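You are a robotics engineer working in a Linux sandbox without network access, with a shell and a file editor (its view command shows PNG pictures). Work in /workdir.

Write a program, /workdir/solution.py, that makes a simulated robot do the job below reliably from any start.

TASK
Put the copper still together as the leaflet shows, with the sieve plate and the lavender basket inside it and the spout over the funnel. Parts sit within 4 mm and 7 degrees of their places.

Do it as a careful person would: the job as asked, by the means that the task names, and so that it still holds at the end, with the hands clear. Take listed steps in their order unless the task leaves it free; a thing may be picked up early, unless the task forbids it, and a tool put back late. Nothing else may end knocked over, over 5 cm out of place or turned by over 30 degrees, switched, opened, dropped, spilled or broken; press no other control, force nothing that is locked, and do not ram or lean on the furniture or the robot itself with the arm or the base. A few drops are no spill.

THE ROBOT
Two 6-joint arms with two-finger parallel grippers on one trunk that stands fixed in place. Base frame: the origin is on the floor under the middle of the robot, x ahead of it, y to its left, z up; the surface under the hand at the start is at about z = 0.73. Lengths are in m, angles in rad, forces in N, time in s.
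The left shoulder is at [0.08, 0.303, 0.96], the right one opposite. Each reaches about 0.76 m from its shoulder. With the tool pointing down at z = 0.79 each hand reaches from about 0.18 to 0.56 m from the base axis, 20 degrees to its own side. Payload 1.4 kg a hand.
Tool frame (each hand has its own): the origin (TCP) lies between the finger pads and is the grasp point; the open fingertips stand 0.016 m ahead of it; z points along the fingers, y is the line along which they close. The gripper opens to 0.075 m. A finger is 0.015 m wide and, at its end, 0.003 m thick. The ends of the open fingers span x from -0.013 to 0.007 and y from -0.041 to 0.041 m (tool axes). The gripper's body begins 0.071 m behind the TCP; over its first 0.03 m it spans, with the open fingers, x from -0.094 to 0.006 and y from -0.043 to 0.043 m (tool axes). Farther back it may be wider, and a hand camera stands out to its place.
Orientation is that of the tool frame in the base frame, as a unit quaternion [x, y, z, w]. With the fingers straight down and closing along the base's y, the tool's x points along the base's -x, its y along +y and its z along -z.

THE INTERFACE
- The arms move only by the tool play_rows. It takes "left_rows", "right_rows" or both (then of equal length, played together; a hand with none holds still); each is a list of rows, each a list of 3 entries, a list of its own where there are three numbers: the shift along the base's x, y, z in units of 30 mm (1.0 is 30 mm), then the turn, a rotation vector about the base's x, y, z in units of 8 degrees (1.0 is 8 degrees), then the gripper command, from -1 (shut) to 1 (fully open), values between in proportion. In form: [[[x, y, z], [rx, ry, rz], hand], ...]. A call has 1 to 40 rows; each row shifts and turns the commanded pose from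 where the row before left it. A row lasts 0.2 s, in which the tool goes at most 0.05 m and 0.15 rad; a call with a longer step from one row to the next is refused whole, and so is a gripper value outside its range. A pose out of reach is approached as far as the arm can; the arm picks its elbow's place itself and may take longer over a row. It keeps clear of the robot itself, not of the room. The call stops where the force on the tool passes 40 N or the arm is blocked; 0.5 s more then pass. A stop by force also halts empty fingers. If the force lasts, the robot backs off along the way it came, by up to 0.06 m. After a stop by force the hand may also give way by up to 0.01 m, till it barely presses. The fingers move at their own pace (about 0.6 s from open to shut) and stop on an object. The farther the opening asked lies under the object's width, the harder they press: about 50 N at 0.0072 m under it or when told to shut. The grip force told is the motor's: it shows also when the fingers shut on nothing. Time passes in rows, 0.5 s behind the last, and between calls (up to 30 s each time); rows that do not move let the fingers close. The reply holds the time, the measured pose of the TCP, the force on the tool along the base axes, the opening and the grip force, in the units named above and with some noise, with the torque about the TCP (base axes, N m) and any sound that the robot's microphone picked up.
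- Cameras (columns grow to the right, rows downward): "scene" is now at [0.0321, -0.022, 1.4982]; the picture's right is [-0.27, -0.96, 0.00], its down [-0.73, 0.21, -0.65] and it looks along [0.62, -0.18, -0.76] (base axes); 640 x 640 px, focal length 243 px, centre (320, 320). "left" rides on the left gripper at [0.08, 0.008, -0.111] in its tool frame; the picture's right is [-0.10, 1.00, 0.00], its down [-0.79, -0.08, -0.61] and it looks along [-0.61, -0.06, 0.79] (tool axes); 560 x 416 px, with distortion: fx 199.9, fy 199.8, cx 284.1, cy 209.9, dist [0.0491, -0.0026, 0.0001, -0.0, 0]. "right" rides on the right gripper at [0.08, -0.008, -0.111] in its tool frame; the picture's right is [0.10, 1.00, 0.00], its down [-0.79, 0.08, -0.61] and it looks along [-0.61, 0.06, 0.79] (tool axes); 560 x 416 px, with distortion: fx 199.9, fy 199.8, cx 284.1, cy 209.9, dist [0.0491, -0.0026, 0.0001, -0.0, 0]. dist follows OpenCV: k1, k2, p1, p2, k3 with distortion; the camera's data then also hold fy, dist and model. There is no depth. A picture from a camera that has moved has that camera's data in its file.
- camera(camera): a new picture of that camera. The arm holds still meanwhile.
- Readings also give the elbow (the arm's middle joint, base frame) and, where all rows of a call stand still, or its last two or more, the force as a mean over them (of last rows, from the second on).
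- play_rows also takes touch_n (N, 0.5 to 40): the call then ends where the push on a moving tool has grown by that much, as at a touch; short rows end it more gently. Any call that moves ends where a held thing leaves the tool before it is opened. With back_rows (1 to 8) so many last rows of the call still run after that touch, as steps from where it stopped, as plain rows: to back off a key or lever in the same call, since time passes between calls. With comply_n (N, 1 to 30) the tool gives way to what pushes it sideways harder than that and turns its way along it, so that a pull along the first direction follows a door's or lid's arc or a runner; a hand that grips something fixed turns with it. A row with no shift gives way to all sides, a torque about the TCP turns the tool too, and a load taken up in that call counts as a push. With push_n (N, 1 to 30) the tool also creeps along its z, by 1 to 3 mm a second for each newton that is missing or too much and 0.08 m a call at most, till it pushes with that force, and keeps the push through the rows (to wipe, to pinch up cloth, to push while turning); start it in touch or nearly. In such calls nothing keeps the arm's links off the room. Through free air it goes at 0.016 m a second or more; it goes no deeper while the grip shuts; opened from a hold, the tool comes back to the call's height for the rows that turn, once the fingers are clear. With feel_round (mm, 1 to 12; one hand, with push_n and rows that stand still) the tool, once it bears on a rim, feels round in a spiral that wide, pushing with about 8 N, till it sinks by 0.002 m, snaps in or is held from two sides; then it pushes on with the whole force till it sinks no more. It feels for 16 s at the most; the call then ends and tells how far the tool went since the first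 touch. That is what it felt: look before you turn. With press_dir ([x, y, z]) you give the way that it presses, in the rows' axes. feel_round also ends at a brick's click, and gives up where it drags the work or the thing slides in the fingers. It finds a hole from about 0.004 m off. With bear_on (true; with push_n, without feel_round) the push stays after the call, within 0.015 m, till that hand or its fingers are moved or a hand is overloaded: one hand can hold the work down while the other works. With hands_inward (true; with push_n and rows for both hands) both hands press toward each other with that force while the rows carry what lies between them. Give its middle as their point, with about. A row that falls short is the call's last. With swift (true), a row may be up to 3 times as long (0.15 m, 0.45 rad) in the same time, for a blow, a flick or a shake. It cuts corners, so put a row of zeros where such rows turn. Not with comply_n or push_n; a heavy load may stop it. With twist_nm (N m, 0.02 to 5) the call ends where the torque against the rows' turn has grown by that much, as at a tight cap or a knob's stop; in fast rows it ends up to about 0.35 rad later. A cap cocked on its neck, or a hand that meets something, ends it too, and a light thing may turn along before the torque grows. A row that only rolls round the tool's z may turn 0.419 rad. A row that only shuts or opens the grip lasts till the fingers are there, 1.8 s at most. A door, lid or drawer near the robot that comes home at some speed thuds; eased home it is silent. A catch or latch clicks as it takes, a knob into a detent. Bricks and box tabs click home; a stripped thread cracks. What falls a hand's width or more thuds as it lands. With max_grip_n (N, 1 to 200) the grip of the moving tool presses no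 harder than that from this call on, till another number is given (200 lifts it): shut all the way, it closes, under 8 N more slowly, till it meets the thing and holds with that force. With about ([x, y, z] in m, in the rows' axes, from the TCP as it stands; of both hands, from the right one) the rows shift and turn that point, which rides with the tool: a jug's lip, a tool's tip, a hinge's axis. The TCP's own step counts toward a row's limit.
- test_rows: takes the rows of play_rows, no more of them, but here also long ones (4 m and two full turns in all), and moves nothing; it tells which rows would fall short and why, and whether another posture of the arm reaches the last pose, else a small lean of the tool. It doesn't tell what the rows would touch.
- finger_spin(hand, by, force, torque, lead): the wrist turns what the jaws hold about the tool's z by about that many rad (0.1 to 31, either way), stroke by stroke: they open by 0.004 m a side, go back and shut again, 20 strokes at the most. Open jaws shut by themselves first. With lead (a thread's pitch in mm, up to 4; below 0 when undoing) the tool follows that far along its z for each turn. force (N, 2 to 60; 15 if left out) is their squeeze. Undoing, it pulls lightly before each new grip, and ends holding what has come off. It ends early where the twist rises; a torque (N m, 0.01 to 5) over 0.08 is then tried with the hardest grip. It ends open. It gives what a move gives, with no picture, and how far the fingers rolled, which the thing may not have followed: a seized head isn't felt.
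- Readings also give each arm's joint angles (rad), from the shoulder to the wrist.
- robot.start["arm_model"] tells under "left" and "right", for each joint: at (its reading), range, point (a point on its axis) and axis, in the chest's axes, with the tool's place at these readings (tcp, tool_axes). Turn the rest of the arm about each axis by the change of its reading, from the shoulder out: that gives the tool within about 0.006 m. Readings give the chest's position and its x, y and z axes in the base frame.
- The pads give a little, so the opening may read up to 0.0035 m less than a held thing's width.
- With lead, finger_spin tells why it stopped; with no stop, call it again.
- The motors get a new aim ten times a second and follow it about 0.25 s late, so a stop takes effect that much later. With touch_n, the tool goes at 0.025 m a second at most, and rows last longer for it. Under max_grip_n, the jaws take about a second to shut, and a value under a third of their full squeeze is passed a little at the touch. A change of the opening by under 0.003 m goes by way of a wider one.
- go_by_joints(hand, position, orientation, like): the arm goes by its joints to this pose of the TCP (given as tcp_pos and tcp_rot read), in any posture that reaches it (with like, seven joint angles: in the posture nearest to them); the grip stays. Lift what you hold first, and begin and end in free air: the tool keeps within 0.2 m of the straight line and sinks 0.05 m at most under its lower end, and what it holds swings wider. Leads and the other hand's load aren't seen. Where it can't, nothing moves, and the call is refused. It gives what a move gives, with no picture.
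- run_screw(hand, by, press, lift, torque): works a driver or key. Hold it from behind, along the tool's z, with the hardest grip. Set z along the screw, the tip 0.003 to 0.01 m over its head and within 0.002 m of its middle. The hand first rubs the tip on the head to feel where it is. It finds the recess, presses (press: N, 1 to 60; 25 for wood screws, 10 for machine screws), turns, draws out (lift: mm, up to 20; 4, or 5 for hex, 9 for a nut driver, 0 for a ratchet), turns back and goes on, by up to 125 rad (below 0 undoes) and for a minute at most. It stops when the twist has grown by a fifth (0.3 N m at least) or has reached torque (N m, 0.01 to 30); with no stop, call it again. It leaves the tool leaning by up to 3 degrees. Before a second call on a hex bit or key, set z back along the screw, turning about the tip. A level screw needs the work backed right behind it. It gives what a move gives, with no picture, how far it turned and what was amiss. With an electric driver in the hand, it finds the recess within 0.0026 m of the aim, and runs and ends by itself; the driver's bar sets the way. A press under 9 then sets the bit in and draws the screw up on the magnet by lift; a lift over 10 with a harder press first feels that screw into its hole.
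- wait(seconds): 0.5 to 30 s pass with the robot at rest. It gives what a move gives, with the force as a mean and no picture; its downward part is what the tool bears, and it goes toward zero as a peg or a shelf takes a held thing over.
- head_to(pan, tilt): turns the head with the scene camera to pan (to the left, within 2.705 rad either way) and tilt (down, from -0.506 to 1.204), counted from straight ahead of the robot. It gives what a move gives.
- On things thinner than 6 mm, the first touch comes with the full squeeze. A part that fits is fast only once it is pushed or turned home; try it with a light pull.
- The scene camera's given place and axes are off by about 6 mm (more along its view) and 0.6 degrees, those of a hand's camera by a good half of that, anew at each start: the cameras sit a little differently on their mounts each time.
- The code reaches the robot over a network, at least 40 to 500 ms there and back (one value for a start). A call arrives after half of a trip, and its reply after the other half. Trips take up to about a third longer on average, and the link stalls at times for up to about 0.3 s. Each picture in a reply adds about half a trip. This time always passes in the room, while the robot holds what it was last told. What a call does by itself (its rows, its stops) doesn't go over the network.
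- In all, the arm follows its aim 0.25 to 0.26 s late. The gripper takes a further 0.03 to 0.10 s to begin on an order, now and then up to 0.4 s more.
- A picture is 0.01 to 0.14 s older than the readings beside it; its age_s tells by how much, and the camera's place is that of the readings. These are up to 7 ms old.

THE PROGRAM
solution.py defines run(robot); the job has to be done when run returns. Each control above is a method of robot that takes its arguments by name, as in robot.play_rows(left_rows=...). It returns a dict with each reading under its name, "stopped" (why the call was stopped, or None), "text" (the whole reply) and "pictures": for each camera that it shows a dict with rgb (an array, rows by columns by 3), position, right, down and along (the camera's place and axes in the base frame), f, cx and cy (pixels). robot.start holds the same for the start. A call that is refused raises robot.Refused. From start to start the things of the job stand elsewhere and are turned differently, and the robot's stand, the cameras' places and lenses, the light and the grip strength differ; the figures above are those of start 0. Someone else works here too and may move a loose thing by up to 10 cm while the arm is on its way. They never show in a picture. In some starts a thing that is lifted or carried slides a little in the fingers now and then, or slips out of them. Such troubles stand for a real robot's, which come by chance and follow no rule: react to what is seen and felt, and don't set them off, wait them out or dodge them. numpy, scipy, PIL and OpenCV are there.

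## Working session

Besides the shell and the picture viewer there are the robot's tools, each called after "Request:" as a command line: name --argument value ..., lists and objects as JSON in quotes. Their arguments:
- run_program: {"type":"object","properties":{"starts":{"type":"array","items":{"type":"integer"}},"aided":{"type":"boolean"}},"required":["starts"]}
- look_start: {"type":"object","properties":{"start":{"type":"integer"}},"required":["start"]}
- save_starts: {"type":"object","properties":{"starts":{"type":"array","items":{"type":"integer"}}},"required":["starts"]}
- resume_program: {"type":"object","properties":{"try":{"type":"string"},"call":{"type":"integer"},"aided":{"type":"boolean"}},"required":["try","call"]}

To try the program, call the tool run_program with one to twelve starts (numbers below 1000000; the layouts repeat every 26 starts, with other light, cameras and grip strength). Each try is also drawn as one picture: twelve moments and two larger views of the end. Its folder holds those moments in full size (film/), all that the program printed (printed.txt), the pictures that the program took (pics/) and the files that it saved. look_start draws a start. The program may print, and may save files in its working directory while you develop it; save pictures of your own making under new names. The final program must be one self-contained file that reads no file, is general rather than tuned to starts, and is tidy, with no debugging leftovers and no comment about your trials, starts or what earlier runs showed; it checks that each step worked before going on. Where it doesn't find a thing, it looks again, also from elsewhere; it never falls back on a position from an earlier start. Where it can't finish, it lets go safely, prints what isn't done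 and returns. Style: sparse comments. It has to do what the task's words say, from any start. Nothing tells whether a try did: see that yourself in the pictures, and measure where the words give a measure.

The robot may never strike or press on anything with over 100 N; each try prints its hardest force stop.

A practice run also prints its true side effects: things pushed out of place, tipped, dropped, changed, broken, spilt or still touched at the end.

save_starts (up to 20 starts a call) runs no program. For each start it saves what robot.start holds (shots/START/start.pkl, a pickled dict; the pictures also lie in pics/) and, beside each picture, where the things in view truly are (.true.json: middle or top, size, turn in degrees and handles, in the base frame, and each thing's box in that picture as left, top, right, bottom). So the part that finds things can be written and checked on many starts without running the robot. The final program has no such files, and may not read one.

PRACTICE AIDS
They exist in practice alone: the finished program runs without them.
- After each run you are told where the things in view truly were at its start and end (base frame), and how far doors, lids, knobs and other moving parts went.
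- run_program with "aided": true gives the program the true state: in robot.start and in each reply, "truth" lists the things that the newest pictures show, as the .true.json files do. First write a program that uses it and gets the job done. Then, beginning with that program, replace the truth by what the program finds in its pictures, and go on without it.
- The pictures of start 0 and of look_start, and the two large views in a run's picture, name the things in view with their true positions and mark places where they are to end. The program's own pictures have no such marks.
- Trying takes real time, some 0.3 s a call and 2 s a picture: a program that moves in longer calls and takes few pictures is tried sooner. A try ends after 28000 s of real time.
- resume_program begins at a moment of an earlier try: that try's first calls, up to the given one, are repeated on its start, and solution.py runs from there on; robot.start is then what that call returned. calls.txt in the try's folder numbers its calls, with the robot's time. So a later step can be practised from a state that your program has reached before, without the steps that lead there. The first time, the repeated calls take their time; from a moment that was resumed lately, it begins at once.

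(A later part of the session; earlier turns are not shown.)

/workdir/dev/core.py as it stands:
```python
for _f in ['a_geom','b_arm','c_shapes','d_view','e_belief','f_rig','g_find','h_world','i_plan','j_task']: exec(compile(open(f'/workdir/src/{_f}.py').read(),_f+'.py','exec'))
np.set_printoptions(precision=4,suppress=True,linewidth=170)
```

```bash
cd /workdir; cat src/j_task.py
```

```text
# ---------------------------------------------------------------- the job

SQUEEZE = {'flask': 16, 'funnel': 16, 'basket': 16, 'thermometer': 16, 'pillar': 40}
TIPS = {'stove': -4, 'bucket': -4, 'swan': 0}  # degrees by which a part leans as it is drawn in; sockets lean back
HIGH = TABLE + 0.095  # above every loose part, wherever it may have got to
PATIENCE = 10


class Setback(Exception):
    """A step did not work out; the state of things must be looked at anew."""


def slide_spread(tool, down, turn, astray=0.3):
    """How a held thing may have moved between the pads, as a twist in the tool's frame."""
    cov, gravity = variances(np.array([astray, 0.2, astray]) * MM, np.array([0.5, turn, 0.5]) * DEG), tool[2, :3] * (1, 0, 1)
    cov[:3, :3] += np.outer(gravity, gravity) * (down * MM) ** 2
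    return cov


class Builder:
    def __init__(self, robot):
        self.world = World()
        self.belief = self.world.belief
        self.rig = Rig(robot, self.belief)
        self.parked, self.doubted, self.tries = set(), set(), collections.Counter()
        self.origin, self.spare, self.clearness, self.checked, self.trace = None, ROOMY, 0.0, False, []

    # Moving

    def held(self, hand):
        return next((name for name, holder in self.belief.holder.items() if holder == hand), None)

    def load(self, hand):
        name = self.held(hand)
        return apply(self.belief.pose[name], thinned(SHAPES[name].cloud, 7 * MM)) if name else NOTHING

    def span(self, hand):
        return self.rig.width(hand) if self.held(hand) else self.rig.opening[hand]

    def guard(self, hand, stopped):
        name = self.held(hand)
        if name and self.rig.width(hand) < 3 * MM:
            self.belief.drop(name)
            raise Setback(f'the {name} slipped out of the fingers')
        if stopped:
            raise Setback(f'the {hand} arm: {stopped}')

    def travel(self, hand, q, floor=TABLE):
        self.park(other(hand))
        belief, arm = self.belief, self.world.arm(hand)
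        route = arm.route(self.world.terrain(floor=floor), belief.joints(hand), q, self.span(hand), self.load(hand))
        if route is None and floor > TABLE:
            return self.travel(hand, q)
        if route is None:
            raise Setback(f'no clear way for the {hand} arm')
        self.parked.discard(hand)
        self.guard(hand, self.rig.follow(hand, [belief.reading_for(hand, q) for q in route]))

    def park(self, hand):
        if hand not in self.parked:
            self.travel(hand, PARK[hand], HIGH)
            self.parked.add(hand)

    def glide(self, hand, T, pace=0.012, **options):
        """A short straight move of the real tool to a pose."""
        start = self.rig.pose(hand)
        twist = difference(forward(hand, self.belief.reading_for(hand, self.world.arm(hand).joints(T)[0])), start)
        shares = np.linspace(0, 1, int(max(norm(twist[:3]) / pace, norm(twist[3:]) / 0.06) + 2.8))[1:]
        self.guard(hand, self.rig.play(hand, [nudged(start, twist * s * (2 - s)) for s in shares], **options))

    def hover(self, hand, T):
        return self.world.arm(hand).hover(self.world.terrain(), T, self.span(hand), self.load(hand))

    def rise(self, hand):
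        self.glide(hand, self.hover(hand, self.belief.tool(hand)))

    def height(self, hand, T, point):
        return (apply(self.belief.tool(hand), point) - apply(T, point))[2]

    def steer(self, hand, T, point, sink, gain=0.6):
        """One step down that takes out a share of the error by which a point of the tool misses its place at T."""
        now = self.belief.tool(hand) @ frame(point)
        twist = difference(T @ frame(point), now) * gain * (1, 1, 0, 0.4, 0.4, 0.4) - sink * np.eye(6)[2]
        self.glide(hand, nudged(now, twist) @ frame(-point))

    def approach(self, hand, T, point, low, high):
        """Sinks steadily to a height over T. With the joints' friction, a hand that turns back jumps sideways."""
        for _ in range(14):
            height = self.height(hand, T, point)
            if low < height < high:
                break
            step = 0.7 * (height - max(low, high - 3 * MM))
            self.steer(hand, T, point, np.clip(step, 1.5 * MM, max(4 * MM, step / 2)) if step > 0 else step - MM)

    def press(self, hand, T, point, mouth, push=0.0):
        """Sinks in short steps until the load bears on something. Returns its height over T and the force."""
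        free, stalls, gap = self.rig.push(hand) - push, 0, self.height(hand, T, point)
        for _ in range(30):
            push, down = self.rig.push(hand) - free, gap < 2 * MM
            if gap < -6 * MM or push > (1.3 if down else 2.5) or stalls > (1 if down else 2):
                break
            sink = 8 * MM if 0.012 < gap < mouth - 5 * MM and push < 1 and not stalls else 3.5 * MM
            self.steer(hand, T, point, sink, 0.6 if gap > mouth - 2 * MM else 0.15)
            gap, before = self.height(hand, T, point), gap
            stalls = stalls + 1 if before - gap < 1.2 * MM else 0
            self.trace.append('%.1f/%.1f' % (gap * 1e3, self.rig.push(hand) - free))
            if before - gap > 2.5 * MM and self.rig.push(hand) - free < 0.8:
                free += 0.4 * (self.rig.push(hand) - free)
        return gap, self.rig.push(hand) - free

    def draw_in(self, hand, T, point, way, push):
        """Draws a load that bears on a rim lightly along it until it drops in, and sets it straight. Returns the force."""
        free, start = self.rig.push(hand) - push, self.belief.tool(hand) @ frame(point)
        rim = self.height(hand, T, point)
        for step in range(1, 9):
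            gap = self.height(hand, T, point)
            if gap < max(rim - 2.2 * MM, 2.5 * MM):
                break
            sink = np.clip(1.5 - (self.rig.push(hand) - free), -2, 2) * MM
            self.steer(hand, shifted(start, 1.2 * MM * step * way) @ frame(-point), point, sink, 0.8)
            self.trace.append('>%.1f/%.1f' % (self.height(hand, T, point) * 1e3, self.rig.push(hand) - free))
        self.glide(hand, frame(apply(self.belief.tool(hand), point) - MM * Z, T[:3, :3]) @ frame(-point))
        self.trace.append('|%.1f/%.1f' % (self.height(hand, T, point) * 1e3, self.rig.push(hand) - free))
        return self.rig.push(hand) - free

    # Looking

    def look(self, camera):
        view = self.rig.photo(camera)
        self.world.observe(view)
        for name, (support, edges) in view.seen.items():
            if name in ('base', *self.world.resting_parts()) and edges > 30 and support < 0.26 and not self.world.covered(name):
                self.doubted.add(name)
        return view

    def survey(self):
        world, belief, rig = self.world, self.belief, self.rig
        for hand in HANDS:
            rig.follow(hand, [PARK[hand]])
            self.parked.add(hand)
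        rig.take(rig.robot.head_to(pan=-0.2, tilt=1.0))
        views = [rig.photo('scene')]
        views[0].fixed = views[0].blockers = world.robot_layout(views[0])
        clues = [Clues(views[0])]
        for name in ('table', 'base', 'leaflet'):
            world.place_fixture(name, clues)
        world.find_boards(clues)
        world.find_cloth(clues)
        front, left = belief.pose['table'][:2, 3] + (-0.35, 0.53)
        columns = {'left': (left - 0.14, max(left - 0.4, 0)), 'right': (min(left - 0.66, -0.1), max(left - 0.92, -0.6))}
        for hand in HANDS:
            for y, order in zip(columns[hand], (1, -1)):
                for ahead, lean in ((0.1, 0), (0.17, 20), (0.27, 30))[::order]:
                    x = max(front + ahead, 0.25 + ahead / 4)
                    azimuth = np.arctan2(y - root(hand)[1], x - root(hand)[0]) / 2
                    q, margin = inverse(hand, frame((x, y, 0.92), pointing(azimuth, lean * DEG)))
                    if margin > 0.03:
                        rig.follow(hand, [q], 0.04)
                        views.append(rig.photo(hand))
            rig.follow(hand, [PARK[hand]], 0.04)
        views.append(rig.photo('scene'))
        world.review(views)
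        world.review(views)
        clues = [Clues(view) for view in views]
        world.find_boards(clues)
        world.review(views)
        world.find_cloth(clues)
        world.find_parts(list(PARTS), clues)
        world.review(views)
        for name in world.resting_parts():
            world.settle(name)

    def vantage(self, hand, point, near, earlier):
        """Joint angles for a clear picture of a point from well above the loose parts, unlike the earlier ones."""
        arm, terrain = self.world.arm(hand), self.world.terrain(floor=HIGH)
        azimuth, lean, back = np.mgrid[0:360:15, -20:61:20, 70:200:30].reshape(3, -1)
        tools = frame(point, pointing(azimuth * DEG, lean * DEG)) @ frame(np.outer(back * MM, -Z))
        q, margin = arm.joints(tools)
        sight = unit((tools @ MOUNT[hand])[:, :3, 3] - point)
        cost = norm((q - near) * EFFORT, axis=1) + back / 100
        for before in (unit(view.pose[:3, 3] - point) for view in earlier):
            cost += 3 * np.maximum(sight @ before, 0) ** 4 + 2 * (unit(sight[:, :2]) @ unit(before[:2])) ** 4
        good = np.flatnonzero(margin > 0.1)
        good = good[arm.room(terrain, q[good], self.span(hand), self.load(hand)) > 0.012]
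        others = [(SHAPES[name], inv(T)) for name, T in self.world.resting_parts().items()
                  if norm(apply(T, SHAPES[name].centre) - point) > 0.02]
        for k in good[np.argsort(cost[good])[:40]]:
            spots, eye = point + 0.015 * sight[k] + 0.012 * spins(4)[:, 0], (tools[k] @ MOUNT[hand])[:3, 3]
            cost[k] += 5 * max((shape.hides(apply(T, eye), apply(T, spots)).mean() for shape, T in others), default=0)
        good = good[np.argsort(cost[good])[:40]] if len(good) else good
        return q[good[0]] if len(good) else None

    def view_of(self, point, earlier, hand=None, near=None):
        """One more picture of a point, by the given hand or the nearer one."""
        hand = hand or next(iter(HANDS.keys() - self.parked), 'left' if point[1] > 0 else 'right')
        for hand in (hand, other(hand)):
            q = self.vantage(hand, point, self.belief.joints(hand) if near is None else near, earlier)
            if q is not None:
                self.travel(hand, q, HIGH)
                return self.look(hand)
        for hand in HANDS:
            self.park(hand)
        return self.look('scene')

    def inspect(self, name, views=(), needed=2, hand=None, near=None):
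        """Confirms from different sides where a resting thing is, or else counts it as lost."""
        world, belief, views = self.world, self.belief, list(views)
        expected = belief.pose[name]
        point = apply(expected, SHAPES[name].centre * (1, 1, 1.4))
        while len(views) < 3:
            views.append(self.view_of(point, views, hand, near))
            self.note('inspect', name, views[-1])
            support, edges = np.array([view.seen.get(name, (0, 0)) for view in views]).T
            if len(views) >= needed and edges.max() > 22 and support @ edges > (0.5 if len(views) < 3 else SURE) * edges.sum():
                break
            near = None
        else:
            world.misses.append((name, expected))
            belief.drop(name)
            self.note('LOST', name)
        self.doubted.discard(name)
        if name in world.resting_parts():
            world.settle(name, 1.1 if name in world.seated else min(0.6 + 0.1 * self.tries[name], 1.1))
            self.note('fault %.2f' % world.fault(name) if world.ready_for(name) else 'fault -', name)

    def find(self, names, views, least):
        clues = [Clues(view) for view in views]
        if 'base' in names:
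            self.world.place_fixture('base', clues)
            if 'base' in self.belief.pose:
                self.world.follow_base()
        self.world.find_parts([name for name in names if name in PARTS], clues, least)
        self.note('found %s' % {n: self.world.log.get(n) for n in names if n in self.belief.pose}, names[0])
        return [name for name in names if name not in self.belief.pose]

    def search(self, names):
        """Looks for lost things: where they were last, then all over the table, each time from other places."""
        world, belief = self.world, self.belief
        rng, views = np.random.default_rng(max(self.tries[name] for name in names)), []
        for name in [name for name in names if name in belief.last_seen][:2]:
            centre, around = apply(belief.last_seen[name], SHAPES[name].centre), []
            points = [np.r_[centre[:2] + rng.normal(size=2) * 0.01, TABLE + 0.03]] * 3
            if name in PARTS and world.ready_for(name) and norm((world.seat(name)[:3, 3] - centre)[:2]) < 0.03:
                points = [apply(world.seat(name), SHAPES[name].centre)] * 2 + points[:2]
            for point in points:
                around.append(self.view_of(point, around))
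                self.note('search', name, around[-1])
            views += around
        names = self.find(names, views, 0.45) if views else names
        if not names:
            return
        for ahead, aside in itertools.product((-0.2, 0), (0.36, 0.12, -0.12, -0.36)):
            point = np.r_[belief.pose['table'][:2, 3] + (ahead, aside * (1 if ahead else -1)) + rng.normal(size=2) * 0.03, TABLE + 0.04]
            point[0] = np.clip(point[0], 0.28, 0.62)
            views.append(self.view_of(point, views[-1:], 'left' if point[1] > 0 else 'right'))
        for hand in HANDS:
            self.park(hand)
        views.append(self.look('scene'))
        names = self.find(names, views, 0)
        if names:
            raise Setback('not found: ' + ', '.join(names))

    # Handling

    def slide(self, name, *spread):
        A = lever(-self.belief.pose[name][:3, 3])
        self.belief.loosen(name, A @ slide_spread(self.belief.tool(self.belief.holder[name]), *spread) @ A.T)

    def look_at_load(self, name, *spread):
        """Fits the held part anew, and searches for it between the pads if its edges are not where they were."""
        belief, hand, shape = self.belief, self.belief.holder[name], SHAPES[name]
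        self.slide(name, *spread)
        view = self.look(hand)
        support, edges = view.seen.get(name, (0, 0))
        if edges > 30 and support < max(self.clearness - 0.1, 0.5):
            view.blockers = [entry for entry in view.blockers if entry[0] != name]
            tool, options = belief.tool(hand), []
            for down, turn in itertools.product((0, 4, 8, 13, 19), (0, -7, 7, -15, 15, -25, 25, -38, 38)):
                T = tool @ frame(-down * MM * unit(tool[2, :3] * (1, 0, 1)), turns(1, turn * DEG)) @ belief.pose[name]
                A = lever(tool[:3, 3] - apply(T, shape.centre)) @ both(tool)
                options.append(fit(shape, T, A @ slide_spread(tool, 3, 5, 0.7) @ A.T, [view]))
            T, better, _ = max(options, key=lambda option: option[1] - 0.15 * norm(difference(option[0], belief.world(name))))
            self.note('slide? %.2f -> %.2f %s' % (support, better, np.round(difference(T, belief.world(name)) * ([1e3] * 3 + [1 / DEG] * 3), 1)), name)
            if better > max(support + 0.04, 0.42) + 0.15 * norm(difference(T, belief.world(name))):
                belief.pose[name] = inv(tool) @ T
                self.slide(name, 2, 3, 1)
                view = self.look(hand)
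                support = view.seen.get(name, (0, 0))[0]
        self.clearness = support
        return view

    def pick(self, name, hand, grasp, row):
        belief, rig, grasps = self.belief, self.rig, grasps_of(name)
        width = grasps.width[row]
        self.travel(hand, self.world.arm(hand).joints(self.hover(hand, belief.pose[name] @ grasp))[0])
        for height in (6 * MM, 0):
            view = self.look(hand)
            self.note('hover' if height else 'at grasp', name, view, difference(belief.tool(hand), belief.pose[name] @ grasp))
            support, edges = view.seen.get(name, (0, 0))
            if edges > 30 and support < 0.36:
                self.doubted.add(name)
                raise Setback(f'the {name} is not where it was')
            if height:
                self.glide(hand, shifted(belief.pose[name] @ grasp, 0.016 * Z))
            self.approach(hand, belief.pose[name] @ grasp, 0 * Z, -0.8 * MM, height + 2 * MM)
        self.doubted.discard(name)
        self.origin, self.clearness = belief.pose[name], support
        rig.set_opening(hand, 0, still=6, max_grip_n=SQUEEZE.get(name, 28))
        self.note('shut %.1f of %.1f' % (rig.width(hand) * 1e3, width * 1e3), name, None, difference(belief.tool(hand), belief.pose[name] @ grasp))
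        if abs(rig.width(hand) - width + MM) > 3.5 * MM:
            rig.set_opening(hand, min(width + self.spare, OPEN), still=4)
            self.doubted.add(name)
            raise Setback(f'the {name} was not properly in the fingers')
        belief.hand_over(name, hand)
        self.world.seated.discard(name)
        self.slide(name, 0.3, 1, 0.4)
        ends = list(grasps.axis[row])
        for point in ends + [ends[0] + 0.03 * np.rint(cross(Z, grasp[:3, 1]))] * (PARTS[name].ways == 4):
            belief.centre_in_grip(name, point)
        self.rise(hand)
        self.note('lifted', name, self.look_at_load(name, 1.2, 1.2))

    def best_release(self, name, targets):
        """The one of these poses, or of their likes by symmetry, at which the held part is best let go of."""
        belief, hand = self.belief, self.belief.holder[name]
        arm, terrain = self.world.arm(hand), self.world.terrain()
        poses = (np.array(targets)[:, None] @ frame(R=spins(PARTS[name].ways or 48))).reshape(-1, 4, 4)
        tools = poses @ inv(belief.pose[name])
        rise = terrain.lift(apply(poses[0], SHAPES[name].cloud), 3) + 0.02
        q, margin = arm.joints(shifted(tools[None], np.array([1.5 * MM * Z, rise * Z])[:, None]))
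        margin = margin.min(0)
        cost = 3 * np.exp(-margin.clip(0) / 0.15) + 0.15 * dot(q[0, :, 4:], q[0, :, 4:]) - 2 * -tools[:, 2, 2] + 6 * tools[:, 2, 1] ** 2
        good = np.flatnonzero((margin > 0.02) & (tools[:, 2, 2] < 0.2))
        good = good[np.argsort(cost[good])[:400]]
        cost = cost[good] + tightness(arm.room(terrain, q[0, good], min(self.span(hand) + LET_GO * self.spare, OPEN)) + 1.5 * MM)
        return poses[good[cost.argmin()]] if np.isfinite(cost).any() else None

    def put(self, name, target, final):
        """Lowers the held part into its seat, its holder or on to a free spot, and lets go once it is down."""
        world, belief, hand = self.world, self.belief, self.belief.holder[name]
        parent = PARTS[name].parent if final else 'cooler board' if name == 'swan' and tilt_of(target) < 0.2 else None
        planned, mouth = target @ inv(belief.pose[name]), world.terrain().lift(apply(target, SHAPES[name].cloud), 2)
        foot = 0.028 * Z * (name == 'swan') if parent else SHAPES[name].centre
        on_parent = inv(belief.pose[parent]) @ target if parent else None

        def place():
            pose = world.goal(name) if final else belief.pose[parent] @ on_parent if parent else target
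            return spun(name, pose, planned @ belief.pose[name])

        def aim(way=0 * Z):
            """The tool's pose with the part down, or tipped and set back to be drawn in some way, and the part's foot."""
            point = apply(belief.pose[name], foot)
            twist = np.r_[-3 * MM * way, TIPS.get(name, 4) * DEG * cross(Z, way)]
            return nudged(place() @ inv(belief.pose[name]) @ frame(point), twist) @ frame(-point), point

        def look(tag, *spread):
            view = self.look_at_load(name, *spread)
            self.note(tag, name, view, difference(belief.tool(hand) @ frame(aim()[1]), aim()[0] @ frame(aim()[1])))
            if final and self.doubted & set(bearers(name)):
                raise Setback(f'the seat of the {name} has moved')

        self.travel(hand, world.arm(hand).joints(self.hover(hand, aim()[0]))[0])
        look('over', 1.2, 0.8)
        if norm(difference(aim()[0], planned) * (1, 1, 1, 0.06, 0.06, 0.06)) > 0.012:
            raise Setback(f'the {name} has slid in the fingers')
        sight = unit((aim()[0][:3, :3] @ (aim()[1] - MOUNT[hand][:3, 3])) * (1, 1, 0))
        ways = turns(2, np.array([45, 225, 135, 315, 45] if PARTS[name].ways == 4 else [0, 180, 45, 225, 135]) * DEG) @ sight
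        for way in [*ways, 0 * Z] if parent and PARTS[name].ways == 4 else [0 * Z, *ways]:
            self.glide(hand, shifted(aim(way)[0], (mouth + 0.02) * Z))
            self.approach(hand, *aim(way), mouth + 0.014, mouth + 0.03)
            for height in (0.011, 4 * MM) if parent else (5 * MM,):
                look('near', 0.2, 0.3, 0.1)
                self.approach(hand, *aim(way), -1, mouth + height)
            self.note('aligned', name, None, difference(belief.tool(hand) @ frame(aim()[1]), aim(way)[0] @ frame(aim()[1])))
            self.trace = []
            gap, push = self.press(hand, *aim(way), mouth)
            if way.any():
                gap, push = self.press(hand, *aim(), mouth, self.draw_in(hand, *aim(), way, push))
            self.note('pressed gap %.1f of %.1f %s' % (gap * 1e3, mouth * 1e3, ' '.join(self.trace)), name)
            if not parent:
                break
            for bearer in bearers(name) if final else [parent]:
                belief.loosen(bearer, resting(0.6, 1, 0.2, 0.6) if bearer in PARTS else resting(0.5, 0.3))
            self.slide(name, 0.8, 1.5 if way.any() else 0.8, 0.3 if gap < 3 * MM else 1)
            if gap > 3 * MM and abs(gap - mouth) < 4.5 * MM:
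                belief.expect(name, shifted(belief.world(name), (mouth - gap) * Z), resting(99, 99, 1, 99), parent)
            if -4.5 * MM < gap < 3.3 * MM:
                belief.expect(name, place(), resting(1.5, 99, 1, 99), parent)
            if gap < 5 * MM:
                look('down', 0, 0, 0)
            off = difference(belief.world(name), place())
            if -4.5 * MM < gap < 3.3 * MM and abs(off[2]) < 3.3 * MM and norm(off[:2]) < 5 * MM and norm(off[3:]) < 10 * DEG:
                break
        else:
            self.rise(hand)
            return False
        self.guard(hand, self.rig.play(hand, [shifted(self.rig.pose(hand), np.clip(push - 0.3, 0, 4) * MM * Z)]))
        self.let_go(name, place(), parent)
        return True

    def release_width(self, hand):
        """Shares the room between the inside and the outside of the fingers, which would wedge in a neck."""
        terrain, tool, width = self.world.terrain(), self.belief.tool(hand), self.rig.width(hand)

        def room(opening):
            fingers = np.vstack([shape.cloud + Y * side * opening / 2 for side, shape in FINGERS.items()])
            return min(terrain.room(apply(tool, fingers)).min() + 1.5 * MM, (opening - width - MM) / 2)

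        return max(np.minimum(width + np.array([6.5, 8, 10, 13, 17, 22]) * MM, OPEN), key=room)

    def let_go(self, name, place, parent):
        belief, hand, shape = self.belief, self.belief.holder[name], SHAPES[name]
        opening = self.release_width(hand)
        belief.hand_over(name, None)
        T = belief.pose[name]
        if not parent and tilt_of(T) < 30 * DEG:
            belief.put(name, straightened(shape, T), resting(3, 3, 3, 1))
            belief.pose[name][2, 3] = apply(T, shape.cloud)[:, 2].min()
        belief.loosen(name, loose(2, 5))
        if parent:
            belief.expect(name, place, resting(1, 99, 0.5, 5) if name in WOBBLY else resting(1.5, 99, 0.7, 2.5), parent)
        self.rig.set_opening(hand, opening, still=5)
        self.rise(hand)
        view = self.rig.photo(hand)
        if name in WOBBLY:
            self.world.find_lean(name, view)
        self.world.observe(view)
        self.note('left', name, view)
        self.inspect(name, [view], 3 if name in WOBBLY else 2, hand)

    def put_aside(self, name, planned=()):
        world, origin = self.world, self.origin
        terrain, present = world.terrain(), self.belief.world(name)[:3, :3]
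        from_holder = name in SLOTS and tilt_of(origin) < 0.2
        back = [origin] * int(origin[2, 3] < TABLE + 0.04 and not from_holder and not world.collides(name, origin))
        as_it_is = [standing(name, R @ present, spot) for spot in world.free_spots(name, terrain) for R in spins(12)]
        stopovers = ([way[0] for way in batch] for batch in world.stopovers(name, origin, terrain))
        for targets in itertools.chain([planned, back], stopovers, [as_it_is]):
            target = self.best_release(name, targets) if targets else None
            if target is not None and self.put(name, target, False):
                return
        raise Setback(f'nowhere to put the {name}')

    def carry(self, name, shunned=None):
        """Brings a part to its seat or a step nearer to it, or else away from a point that it is to shun."""
        world, belief, wanted, planned = self.world, self.belief, shunned is None, []
        self.tries[name] += 1
        if name not in belief.holder:
            before = belief.pose[name]
            plan = world.plan(name, wanted, shunned, max(self.tries[name] - 4, 0))
            if plan is None:
                crowder = world.crowder(name) if wanted and self.tries[name] > 1 else None
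                if crowder:
                    return self.carry(crowder, before[:3, 3])
                self.doubted.add(name)
                raise Setback(f'no way to take the {name}')
            hand, grasp, self.spare = plan.hand, inv(before) @ plan.grasp, plan.spare
            self.note('plan %s c%.1f%s lean %.0f %.0f %s' % (hand, plan.cost, 'T' * (plan.spare < ROOMY), 180 - tilt_of(plan.grasp) / DEG, 180 - tilt_of(plan.target @ grasp) / DEG, plan.final or 'relay t%.0f' % (tilt_of(plan.target) / DEG)), name)
            self.rig.opening[hand] = min(grasps_of(name).width[plan.row] + plan.spare, OPEN)
            upright = tilt_of(before) < 3 * DEG
            belief.loosen(name, resting(1.5, 3) if upright else loose(2, 4))
            self.inspect(name, needed=1 if upright else 2, hand=hand, near=world.arm(hand).joints(self.hover(hand, plan.grasp))[0])
            if name not in belief.pose or world.in_place(name) and wanted:
                return None
            belief.pose[name] = spun(name, belief.pose[name], before)
            if norm(difference(belief.pose[name] @ grasp, plan.grasp) * (1, 1, 1, 0.05, 0.05, 0.05)) > 0.008:
                return None
            self.pick(name, hand, grasp, plan.row)
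            planned = [] if plan.final else [plan.target]
        target = self.best_release(name, [world.goal(name)]) if wanted and not planned else None
        if target is None or not self.put(name, target, True):
            self.put_aside(name, planned)
        return None

    def recover(self):
        for hand in HANDS.keys() - self.parked:
            arm = self.world.arm(hand)
            if not self.held(hand) and self.rig.opening[hand] == 0:
                self.rig.set_opening(hand, 0.03)
            if arm.room(self.world.terrain(), self.belief.joints(hand), self.span(hand), self.load(hand)) < 0.01:
                self.rise(hand)

    def note(self, *args):
        pass

    def advance(self):
        """Does the next thing that is due."""
        world, belief = self.world, self.belief
        self.doubted &= belief.pose.keys() - belief.holder.keys()
        lost = [name for name in ('base', *PARTS) if name not in belief.pose]
        if self.doubted and 'base' not in lost:
            name = min(self.doubted, key=['base', *PARTS].index)
            self.tries['doubt ' + name] += 1
            belief.loosen(name, resting(2, 1) if name == 'base' else loose(1.5, 3))
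            self.inspect(name)
        elif lost:
            self.tries.update(lost)
            self.search(lost)
        elif not self.left_to_do():
            self.look_over()
        else:
            due, self.checked = self.left_to_do()[0], False
            name = next(iter(belief.holder), None) or world.blocker(due) or due
            self.carry(name, None if name == due and not world.blocker(due) else belief.world(due)[:3, 3])

    def look_over(self):
        views = []
        for name in ('boiler', 'bucket', 'swan'):
            views.append(self.view_of(apply(self.belief.pose[name], SHAPES[name].centre), views[-1:]))
            self.note('final', name, views[-1])
        self.doubted.update(WOBBLY)
        self.checked = True

    def left_to_do(self):
        return [name for name in PARTS if not self.world.in_place(name)]

    def build(self):
        self.survey()
        self.recovering = False
        while (self.left_to_do() or self.doubted or not self.checked) and max(self.tries.values(), default=0) < PATIENCE:
            try:
                if self.recovering:
                    self.recovering = False
                    self.tries['recover'] += 0.3
                    self.recover()
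                self.advance()
            except Setback as setback:
                self.note('SETBACK %s' % setback, 'base')
                self.recovering = True
        for hand in HANDS:
            self.park(hand)
        print('not done:', self.left_to_do(), dict(self.tries))
```

```bash
cd /workdir/dev; cat t_plan.py; cat spy.py; ls worlds | head -50
```

```text
from core import *
import sys,time,pickle
def world(s,upto=None):
    W=World();W.belief,W.cloth=pickle.load(open('/workdir/dev/worlds/%d.pkl'%s,'rb'))
    for n in PARTS:
        if n==upto or not upto: break
        W.belief.pose[n]=W.goal(n);W.seated.add(n)
    return W
def chain_(W,n,verbose=True,limit=4):
    B=W.belief;out='';q=dict(PARK)
    for k in range(limit):
        t=time.time();ter=W.terrain([n]);T=B.pose[n];p=W.plan(n,True);m=n
        if not p:
            m=W.crowder(n)
            if m: p=W.plan(m,False,T[:3,3]);T=B.pose[m];ter=W.terrain([m])
        if not p: return out+' %s NONE %.0fs'%(n,time.time()-t)
        c,h,g,row,spare,U,final=p;g=inv(T)@g
        if not PARTS[m].ways:
            a=yaw_of(g@inv(grasps_of(m).poses[row,0]));U=U@flat(0,0,0,-wrap(a,2*np.pi/AROUND))
        w=grasps_of(m).width[row];A=W.arm(h);full=W.terrain();o=min(w+spare,OPEN);ld=apply(inv(g),thinned(SHAPES[m].cloud,.008))
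        a,a2,b=[A.joints(x)[0] for x in (A.hover(full,T@g,o),A.hover(ter,T@g,w,ld),A.hover(ter,U@g,w,ld))]
        r1=A.route(full,q[h],a,o);r2=A.route(ter,a2,b,w,ld);q[h]=b;q[other(h)]=PARK[other(h)]
        if verbose or not final or c>12 or r1 is None or r2 is None or spare<ROOMY: out+=' %s %s%s c%.0f%s l%.0f,%.0f%s %.0fs;'%(m[:4],h[0],'' if final else '>t%.0f'%(tilt_of(U)/DEG),c,'T'*(spare<ROOMY),180-tilt_of(T@g)/DEG,180-tilt_of(U@g)/DEG,' NOROUTE'*(r1 is None or r2 is None),time.time()-t)
        B.pose[m]=U if final or tilt_of(U)>.5 or m=='swan' else standing(m,turns(2,yaw_of(U)),np.r_[apply(U,SHAPES[m].centre)[:2],apply(U,SHAPES[m].cloud)[:,2].min()])
        if final: return out
    return out+' LOOP'
if __name__=='__main__':
  only=[a for a in sys.argv[1:] if a in PARTS]
  for s in [int(a) for a in sys.argv[1:] if a not in PARTS]:
    W=world(s);out='%2d'%s
    for n in PARTS:
        if not only or n in only: out+=chain_(W,n,bool(only))
        W.belief.pose[n]=W.goal(n);W.seated.add(n)
    print(out,flush=True)
from core import *
import pickle,time,traceback,resource
from shapes0 import NAMES,truth_pose
from show import draw
class Spy:
    def __init__(s,r): s.r=r;s.start=r.start;s.truth={};pickle.dump(r.start,open('start.pkl','wb'));s.fresh={};s.log=open('log.pkl','wb');s.absorb(r.start);s.n=0
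    def absorb(s,r):
        if r.get('truth'):
            s.fresh={NAMES.get(t['name'],t['name']):t for t in r['truth']};s.truth.update(s.fresh)
    def __getattr__(s,n):
        def f(**k):
            r=getattr(s.r,n)(**k);s.n+=1
            if n=='camera': s.absorb(r);s.last=r
            pickle.dump((n,k,{a:b for a,b in r.items() if a not in('pictures','truth')}),s.log);s.log.flush()
            return r
        return f
class Dev(Builder):
    def __init__(s,robot):
        s.spy=Spy(robot);s.out=open('notes.txt','w');s.rec=open('rec.pkl','wb');s.t0=time.time();super().__init__(s.spy)
    def say(s,*a): print(*a,file=s.out,flush=True)
    def note(s,tag,name,view=None,err=None):
        B=s.belief;h=B.holder.get(name) or (view.name if view is not None and view.name in HANDS else None)
        o='%3d %-8s %-9s'%(s.spy.n,name,tag)
        if err is not None: o+=' e%s'%' '.join('%.1f'%x for x in err[:3]*1e3)+' r%.1f'%(norm(err[3:])/DEG)
        if h: o+=' F%s w%.0f'%(' '.join('%.0f'%x for x in s.rig.reading[h+'_contact_force']),s.rig.width(h)*1e3)
        if view is not None:
            par=PARTS[name].parent if name in PARTS else 'base';F=s.spy.fresh
            o+=' | '+' '.join('%s %.2f/%d'%(n[:4],*view.seen[n]) for n in (name,par) if n in view.seen)
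            low=['%s %.2f/%d'%(n,*v) for n,v in view.seen.items() if v[0]<.33 and v[1]>30 and n in PARTS and n!=name]
            if name in F and name in B.pose:
                mid=lambda n:np.array([{'bucket':.0185,'swan':-.0005}.get(n,0),0,F[n]['size'][2]/2])
                ref=par if par in F and par in B.pose and norm(np.array(F[name]['centre'])-F[par]['centre'])<.15 else None
                if ref:
                    tru=np.array(F[name]['centre'])-F[par]['centre'];bel=apply(B.world(name),mid(name))-apply(B.world(par),mid(par))
                    o+=' | true %s t%d b-t %s t%.1f'%(' '.join('%.0f'%x for x in tru*1e3),F[name]['tilt'],' '.join('%.1f'%x for x in (bel-tru)*1e3),tilt_of(B.world(name))/DEG)
                else: o+=' | abs t%d b-t %s t%.1f'%(F[name]['tilt'],' '.join('%.1f'%x for x in (apply(B.world(name),mid(name))-F[name]['centre'])*1e3),tilt_of(B.world(name))/DEG)
            if low: o+=' LOW '+', '.join(low)
            cv2.imwrite('v%03d_%s_%s.jpg'%(s.spy.n,name,tag.split()[0]),draw(view,2)[::-1,::-1] if view.name in HANDS else draw(view,2))
            pickle.dump(dict(n=s.spy.n,tag=tag,name=name,pic={k:v for k,v in s.spy.last['pictures'][view.name].items() if k!='rgb'},cam=view.name,pose=view.pose,width=view.width,q=view.q,white=view.white,things={n:B.world(n) for n in B.pose},holder=dict(B.holder),tools={h:B.tool(h) for h in HANDS},truth=dict(s.spy.fresh),seen=view.seen),s.rec);s.rec.flush()
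        s.say(o)
    def finish(s):
        F=s.spy.truth;G=truth_pose(F['base']);o=''
        for n in PARTS:
            if n not in F: continue
            c=apply(G,drawn(n)+np.array([{'bucket':.0185,'swan':-.0005}.get(n,0),0,F[n]['size'][2]/2]));e=(F[n]['centre']-c)*1e3
            y=wrap(F[n]['yaw']-F['base']['yaw'],360/PARTS[n].ways) if PARTS[n].ways else 0
            o+=' %s%.1f'%(n[:2],norm(e))+('t%d'%F[n]['tilt'] if F[n]['tilt']>1 else '')+('y%d'%y if abs(y)>1 else '')+('z%.0f'%e[2] if abs(e[2])>1.6 else '')
        s.say('999 FINAL'+o)
        print('calls',s.spy.n,'real %.0f cpu %.0f mem %d'%(time.time()-s.t0,time.process_time(),resource.getrusage(0).ru_maxrss/1e3))
def go(robot,cls=Dev):
    d=cls(robot)
    try: d.build()
    except Exception: print(traceback.format_exc()[-700:])
    d.finish()
0.pkl
1.pkl
10.pkl
11.pkl
12.pkl
13.pkl
14.pkl
15.pkl
16.pkl
17.pkl
18.pkl
19.pkl
2.pkl
20.pkl
21.pkl
22.pkl
23.pkl
24.pkl
25.pkl
3.pkl
4.pkl
5.pkl
6.pkl
7.pkl
8.pkl
9.pkl
```

```bash
cd /workdir; cat src/i_plan.py
```

```text
# ---------------------------------------------------------------- obstacles and paths

CELL, RINGS = 2 * MM, (0, 1, 2, 3, 5, 8, 12, 18, 24, 28, 32, 36)
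NOTHING, EFFORT = np.zeros((0, 3)), np.array([1, 1, 0.8, 0.5, 0.5, 0.3])
PARK = {hand: np.array([0.1 * side, -0.45, 2.05, 1.3, 0, 0]) for hand, side in HANDS.items()}


class Terrain:
    """A height map of points and slabs. What is clear of it is also clear all the way up."""

    def __init__(self, points, slabs=(), floor=TABLE):
        corners = np.vstack([points[:, :2]] + [outline for outline, _ in slabs])
        self.low = corners.min(0) - 0.08
        self.size = ((corners.max(0) + 0.08 - self.low) / CELL).astype(int)
        heights = np.full(self.size, floor, np.float32)
        np.maximum.at(heights.ravel(), self.cells(points), points[:, 2])
        heights = cv2.morphologyEx(heights, cv2.MORPH_CLOSE, np.ones((3, 3)))
        for outline, top in slabs:
            inside = cv2.fillConvexPoly(np.zeros(self.size, np.uint8), ((outline - self.low) / CELL).astype(np.int32)[:, ::-1], 1)
            heights[(inside > 0) & (heights < top)] = top
        self.layers = np.empty((len(RINGS), heights.size), np.float32)
        for k in range(RINGS[-1] + 1):
            if k in RINGS:
                self.layers[RINGS.index(k)] = heights.ravel()
            heights = cv2.dilate(heights, cv2.getStructuringElement(cv2.MORPH_RECT if k % 2 else cv2.MORPH_CROSS, (3, 3)))

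    def cells(self, points):
        x, y = (((points[..., k] - self.low[k]) / CELL).astype(np.int32).clip(0, self.size[k] - 1) for k in (0, 1))
        return x * self.size[1] + y

    def room(self, points, rings=len(RINGS)):
        """At least so far are these points from everything."""
        cells, z = self.cells(points), points[..., 2].astype(np.float32)
        room = np.minimum(z - self.layers[0, cells], RINGS[rings - 1] * CELL)
        for k in range(1, rings):
            room = np.minimum(room, np.maximum(z - self.layers[k, cells], RINGS[k - 1] * CELL))
        (_, _, under), (front, side, top) = PLATFORM.cloud.min(0), PLATFORM.cloud.max(0)
        beyond = np.maximum(np.maximum(points[..., 0] - front, abs(points[..., 1]) - side), np.maximum(z - top, under - z))
        return np.minimum(room, beyond)

    def lift(self, points, ring):
        """How far these points must rise to be above all that lies within a ring's reach of them."""
        return max((self.layers[ring, self.cells(points)] - points[:, 2]).max(), 0)


@functools.cache
def probes(hand, *widths):
    """Points on a gripper that opens to these widths, with the room that each must keep."""
    cloud = FINGERS[1].cloud
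    corners = FINGERS[1].pieces[0].corners
    tip = np.vstack([corners, *np.linspace(corners[1:4:2], corners[5::2], 9)[1:-1], thinned(cloud[cloud[:, 2] > -0.012], 9 * MM)])
    shank = np.vstack([p.corners for p in FINGERS[1].pieces[1:]] + [thinned(cloud[cloud[:, 2] < -0.012], 0.016)])
    finger_points = np.vstack([tip + Y * w / 2 for w in widths] + [np.unique(shank, axis=0) + Y * max(widths) / 2])
    body = np.vstack([PALM.cloud[PALM.cloud[:, 2] > -0.15], CAMERAS[hand].cloud])
    points = np.vstack([finger_points, finger_points * (1, -1, 1), thinned(body, 0.024), PALM.pieces[0].corners,
                        CAMERAS[hand].pieces[0].corners])
    return points, np.interp(-points[:, 2], (-0.005, 0.03, 0.07), (1.5 * MM, 4 * MM, 8 * MM))


def bulk(hand, q):
    """Centres of spheres that cover a gripper roughly."""
    return apply(forward(hand, q), np.array([[0, 0, -0.01], [0.05, 0, -0.11], [-0.01, 0, -0.08], [-0.07, 0, -0.08]]))


class Arm:
    """An arm where it is believed to be mounted, for planning in true joint angles."""

    def __init__(self, hand, stand):
        self.hand, self.stand = hand, stand

    def tool(self, q):
        return self.stand @ forward(self.hand, q)

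    def joints(self, T):
        return inverse(self.hand, inv(self.stand) @ T)

    def link_room(self, terrain, q):
        """Room between the links and the terrain, the arm's own shoulder and the other arm, which is parked."""
        hand, idle = self.hand, other(self.hand)
        points, gripper, links = chain(hand, q)[0], bulk(hand, q), limbs(hand, q)
        own = segment_distance(gripper, points[..., :2, :] - [0.1 * Z, 0 * Z], points[..., 1:3, :]).min((-1, -2)) - 0.1
        parked = np.vstack([bulk(idle, PARK[idle]), limbs(idle, PARK[idle])[::2]])
        apart = norm(np.concatenate([gripper, links[..., -3:, :]], -2)[..., None, :] - parked, axis=-1).min((-1, -2))
        ahead = dot(points[..., 4, :] - root(hand), turns(2, q[..., 0])[..., 0]) - 0.08
        return np.min([terrain.room(apply(self.stand, links)).min(-1) - LIMB_RADIUS, own, apart - 0.14, ahead], 0)

    def room(self, terrain, q, width, load=NOTHING):
        """Room round the whole arm. `load` holds points in the tool's frame."""
        points, keep = probes(self.hand, round(width, 3))
        points, keep = np.vstack([points, load]), np.r_[keep, np.full(len(load), 2 * MM)]
        return np.minimum((terrain.room(apply(self.tool(q), points), 8) - keep).min(-1), self.link_room(terrain, q))

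    def hover(self, terrain, T, width, load=NOTHING):
        """The lowest pose straight above this one from which the arm can travel."""
        poses = shifted(T, np.outer(np.arange(0.02, 0.125, 0.005), Z))
        q, margin = self.joints(poses)
        room = np.minimum(self.room(terrain, q, width, load), 0.018)
        worse = (margin < 0.04) | ((room < 0) & (np.maximum.accumulate(room) > 0))
        return poses[np.where(np.cumsum(worse), -1, room).argmax()]

    def route(self, terrain, start, goal, width, load=NOTHING, wanted=0.014):
        """Joint positions that lead to the goal with room to spare, or None."""
        ends = np.array([start, goal])
        tools, at_ends = self.tool(ends), np.minimum(self.room(terrain, ends, width, load), wanted) - 2.5 * MM

        def clear(a, b):
            q = np.linspace(a, b, int(abs(b - a).max() / 0.025) + 2)
            away = norm(self.tool(q)[:, None, :3, 3] - tools[:, :3, 3], axis=2)
            return (self.room(terrain, q, width, load) >= np.minimum(wanted, (at_ends + 0.15 * away).min(1))).all()

        if clear(start, goal):
            return [goal]
        rng = np.random.default_rng(0)
        shifts = np.vstack([np.outer([0.03, 0.06, 0.1, 0.15], Z), rng.normal(size=(100, 3)) * 0.05 + 0.04 * Z])
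        between = rng.dirichlet((1, 1, 0.5), 500) @ [start, goal, PARK[self.hand]]
        between += rng.normal(size=(500, 6)) * (0.2, 0.3, 0.3, 0.3, 0.2, 0.3) - (0, 0.15, 0.1, 0, 0, 0)
        nodes = np.vstack([self.joints(shifted(tools[:, None], shifts))[0].reshape(-1, 6), between, PARK[self.hand]])
        nodes = nodes[(nodes > LOWEST + 0.1).all(1) & (nodes < HIGHEST - 0.1).all(1) & (nodes[:, 2] > 0.65)]
        nodes = np.vstack([ends, nodes[self.room(terrain, nodes, width, load) > wanted + 2 * MM]])
        lengths, checked = norm((nodes[:, None] - nodes) * EFFORT, axis=2) + 0.15, set()
        for _ in range(400):
            path, before = [0], dijkstra(lengths, indices=1, return_predecessors=True)[1]
            if before[0] < 0:
                break
            while path[-1] != 1:
                path.append(before[path[-1]])
            legs = set(zip(path, path[1:]))
            blocked = [leg for leg in legs - checked if not clear(*nodes[list(leg)])]
            if not blocked:
                return nodes[path[1:]]
            checked |= legs
            for a, b in blocked:
                lengths[a, b] = lengths[b, a] = 0
        return None


# ---------------------------------------------------------------- grasps and relays

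AROUND = 24
ROOMY, TIGHT = 0.018, 0.0105  # how much wider than a part the fingers come down
LET_GO = 2 / 3  # the share of that by which they open again
Carry = collections.namedtuple('Carry', 'cost hand grasp row spare target final')


class Grasps:
    """Tool poses in a part's frame, one row of them round the grip's axis for each place, depth and lean."""

    def __init__(self, name):
        part, rows = PARTS[name], []
        cloud, around = thinned(part.shape.cloud, 4 * MM), np.arange(AROUND) * 2 * np.pi / AROUND
        for a, b, width in part.grips:
            axis, length = frame(a, aligning(Z, unit(b - a))), norm(b - a)
            sites = [length / 2] if length < 0.012 else np.linspace(4 * MM, length - 4 * MM, int(length / 0.015) + 2)
            for site, depth, lean in itertools.product(sites, (1 * MM, 5.5 * MM, 10 * MM), np.arange(-130, 131, 10) * DEG):
                poses = axis @ frame(site * Z, pointing(around, lean)) @ frame(-depth * Z)
                x, _, z = apply(inv(poses[0]), np.linspace(a, b, 30)).T
                contact = length * ((z < 0.0135) & (z > -0.015) & (x < 0.005) & (x > 0.867 * z - 0.0135)).mean()
                near = apply(inv(poses if part.ways == 1 else poses[:1]), cloud)
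                near[..., 1] = abs(near[..., 1]) - width / 2
                pinched = np.min([p.distance(near).min(-1) for p in FINGERS[1].pieces[:2]], 0) < -1.2 * MM
                cost = (1 - min(contact / 0.014, 1)) * 2.5 + np.where(pinched, np.inf, np.zeros(AROUND))
                if part.ways == 4:
                    cost += np.where(np.arange(AROUND) % 6, np.inf, 60 * site)
                if contact > 3.5 * MM and np.isfinite(cost).any():
                    rows.append((poses, cost, width, np.array([a, b])))
        self.poses, self.cost, self.width, self.axis = map(np.array, zip(*rows))
        self.name, self.ways = name, part.ways or AROUND

    def room(self, terrain, hand, tools, rows, widths):
        room = np.zeros(len(tools))
        for width in set(self.width[rows]):
            points, keep = probes(hand, *(min(width + w, OPEN) for w in widths))
            these = np.flatnonzero(self.width[rows] == width)
            for some in np.array_split(these, len(these) // 400 + 1):
                room[some] = (terrain.room(apply(tools[some], points), 6) - keep).min(1, initial=1)
        return room

    def own_cost(self, R, spare):
        """What each grasp costs wherever the part rests in this rotation, the fingers coming straight down."""
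        cloud, tools = apply(frame(X, R), SHAPES[self.name].cloud), frame(X, R) @ self.poses
        lean = np.arccos(-tools[..., 2, 2].clip(-1, 1))
        cost = self.cost + (lean / (45 * DEG)) ** 2 + (tools[..., 2, 1] / 0.4) ** 2
        if R[2, 2] > 0.99:
            overhead = tools[..., 2, :3] @ unit(MOUNT['right'][:3, 3] * (1, 0, 1))
            cost += np.interp(overhead, np.cos([32 * DEG, 10 * DEG]), (0, 4))
        cost[(lean > 95 * DEG) | (abs(tools[..., 2, 1]) > 0.65)] = np.inf
        if not PARTS[self.name].ways and R[2, 2] > 0.9999:
            row = np.flatnonzero(np.isfinite(cost[:, 0]))
            which, picks = row, tools[row, 0]
        else:
            which = np.nonzero(np.isfinite(cost))
            row, picks = which[0], tools[which]
        extra = tightness(self.room(Terrain(cloud, floor=-1), 'right', picks, row, [spare]) + 1.5 * MM)
        cost[which] += extra[:, None] if which is row else extra
        return cost

    def costs(self, arms, terrain, T, own, spare, rise):
        """The cost of every grasp for each arm with the part at T: (arms, rows, around)."""
        costs = np.full((len(arms), *own.shape), np.inf, np.float32)
        row, column = np.nonzero(np.isfinite(own))
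        tools = T @ self.poses[row, column]
        for k, arm in enumerate(arms):
            q, margin = arm.joints(np.array([tools, shifted(tools, rise * Z)]))
            margin = margin.min(0)
            good = np.flatnonzero(margin > (0.07 if spare > TIGHT else 0.035))
            room = self.room(terrain, arm.hand, tools[good], row[good], [0, spare])
            if T[0, 3] < 0.3:
                room = np.minimum(room, self.room(terrain, arm.hand, shifted(tools[good], rise / 2 * Z), row[good], [spare]))
            room = np.minimum(room, arm.link_room(terrain, q[:, good]).min(0) / 2)
            costs[k, row[good], column[good]] = own[row[good], column[good]] + tightness(room) \
                + 3 * np.exp(-margin[good] / 0.15) + 0.15 * dot(q[0, good, 4:], q[0, good, 4:])
        return costs

    def folded(self, costs):
        """The least cost among grasps that the part's symmetry makes alike."""
        return costs.reshape(2, -1, self.ways, AROUND // self.ways).min(2)


def tightness(room):
    return np.where(room > -1.2 * MM, 4 * np.exp(-np.maximum(room, -0.01) / (2.5 * MM)) + 8 * (room < 0), np.inf)


grasps_of = functools.lru_cache(3)(Grasps)


def standing(name, R, spot):
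    """The pose of a part in this rotation with its middle over a spot and its lowest point on it."""
    shape = SHAPES[name]
    return frame(spot - np.r_[(R @ shape.centre)[:2], (np.vstack(shape.hulls) @ R[2]).min()], R)


def plan_transfer(name, T, goal, arms, terrain, stopovers, spare, whim=0):
    """The next carry that brings a part nearer to its goal, if need be by way of one or two stopovers."""
    grasps = grasps_of(name)
    own = functools.cache(lambda up, spare: grasps.own_cost(aligning(unit(np.array(up)), Z), spare))

    def costs(pose, spare, rise=0.03):
        return grasps.costs(arms, terrain, pose, own(tuple(pose[2, :3].round(2)), spare), spare, rise)

    def step(target, put, cost, final):
        k, row, fold = np.unravel_index((first + grasps.folded(put)).argmin(), first.shape)
        a, b = (fold + c[k, row, fold::first.shape[2]].argmin() * first.shape[2] for c in (take, put))
        target = target @ flat(0, 0, 0, (b - a) * 2 * np.pi / AROUND)
        return Carry(cost, arms[k].hand, T @ grasps.poses[row, a], row, spare, target, final)

    take = costs(T, spare)
    take += whim * np.random.default_rng(whim).random(take.shape[:2])[..., None]
    first = grasps.folded(take)
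    best, last, stops = (np.inf,), np.zeros_like(first), []
    if goal is not None:
        put = costs(goal, LET_GO * spare, terrain.lift(apply(goal, SHAPES[name].cloud), 3) + 0.02)
        last = grasps.folded(put)
        best = step(goal, put, (first + last).min(), True)
    for batch in stopovers if np.isfinite(first).any() and np.isfinite(last).any() and best[0] > 13 else ():
        for release, rest in batch:
            put = costs(release, spare)
            again = put if rest is release else costs(rest, spare)
            penalty = (6 if name in TOPPLY else 3) + 2 * (rest is not release)
            stops.append((release, put, grasps.folded(put).ravel() + penalty, grasps.folded(again).ravel()))
        if stops:
            puts, takes = (np.array([stop[k] for stop in stops]) for k in (2, 3))
            onward = (takes + last.ravel()).min(1) if goal is not None else np.zeros(len(stops))
            onward = np.minimum(onward, (takes + (puts + onward[:, None]).min(0)).min(1))
            total = (first.ravel() + puts).min(1) + onward
            if total.min() < best[0]:
                best = step(*stops[total.argmin()][:2], total.min(), False)
        if best[0] < 24:
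            break
    return best if np.isfinite(best[0]) else None


TOPPLY = ('funnel', 'thermometer', 'pillar')
SQUAT = ('burner', 'basket', 'sieve', 'flask', 'stove', 'bucket', 'coil')


def relay_attitudes(name, T):
    """Groups of ways to put a part down for a while: its rotation at release and at rest, and how many yaws to try."""
    if name == 'swan':
        return [[(R, R, 8) for R in turns(0, np.array([-88, 88]) * DEG)]]
    upright = np.eye(3)
    lying = [turns(1, tilt * DEG) for tilt in rest_tilts(name) if tilt < 170]
    if name == 'bucket':
        lying = [T[:3, :3]] * int(abs(tilt_of(T) - np.pi / 2) < 0.1)
    rocking = [(turns(1, 20 * DEG), upright, 6)] * (name in SQUAT and not PARTS[name].ways)
    return [[(upright, upright, {0: 1, 4: 5, 1: 8}[PARTS[name].ways])], rocking + [(R, R, 8) for R in lying]]
```

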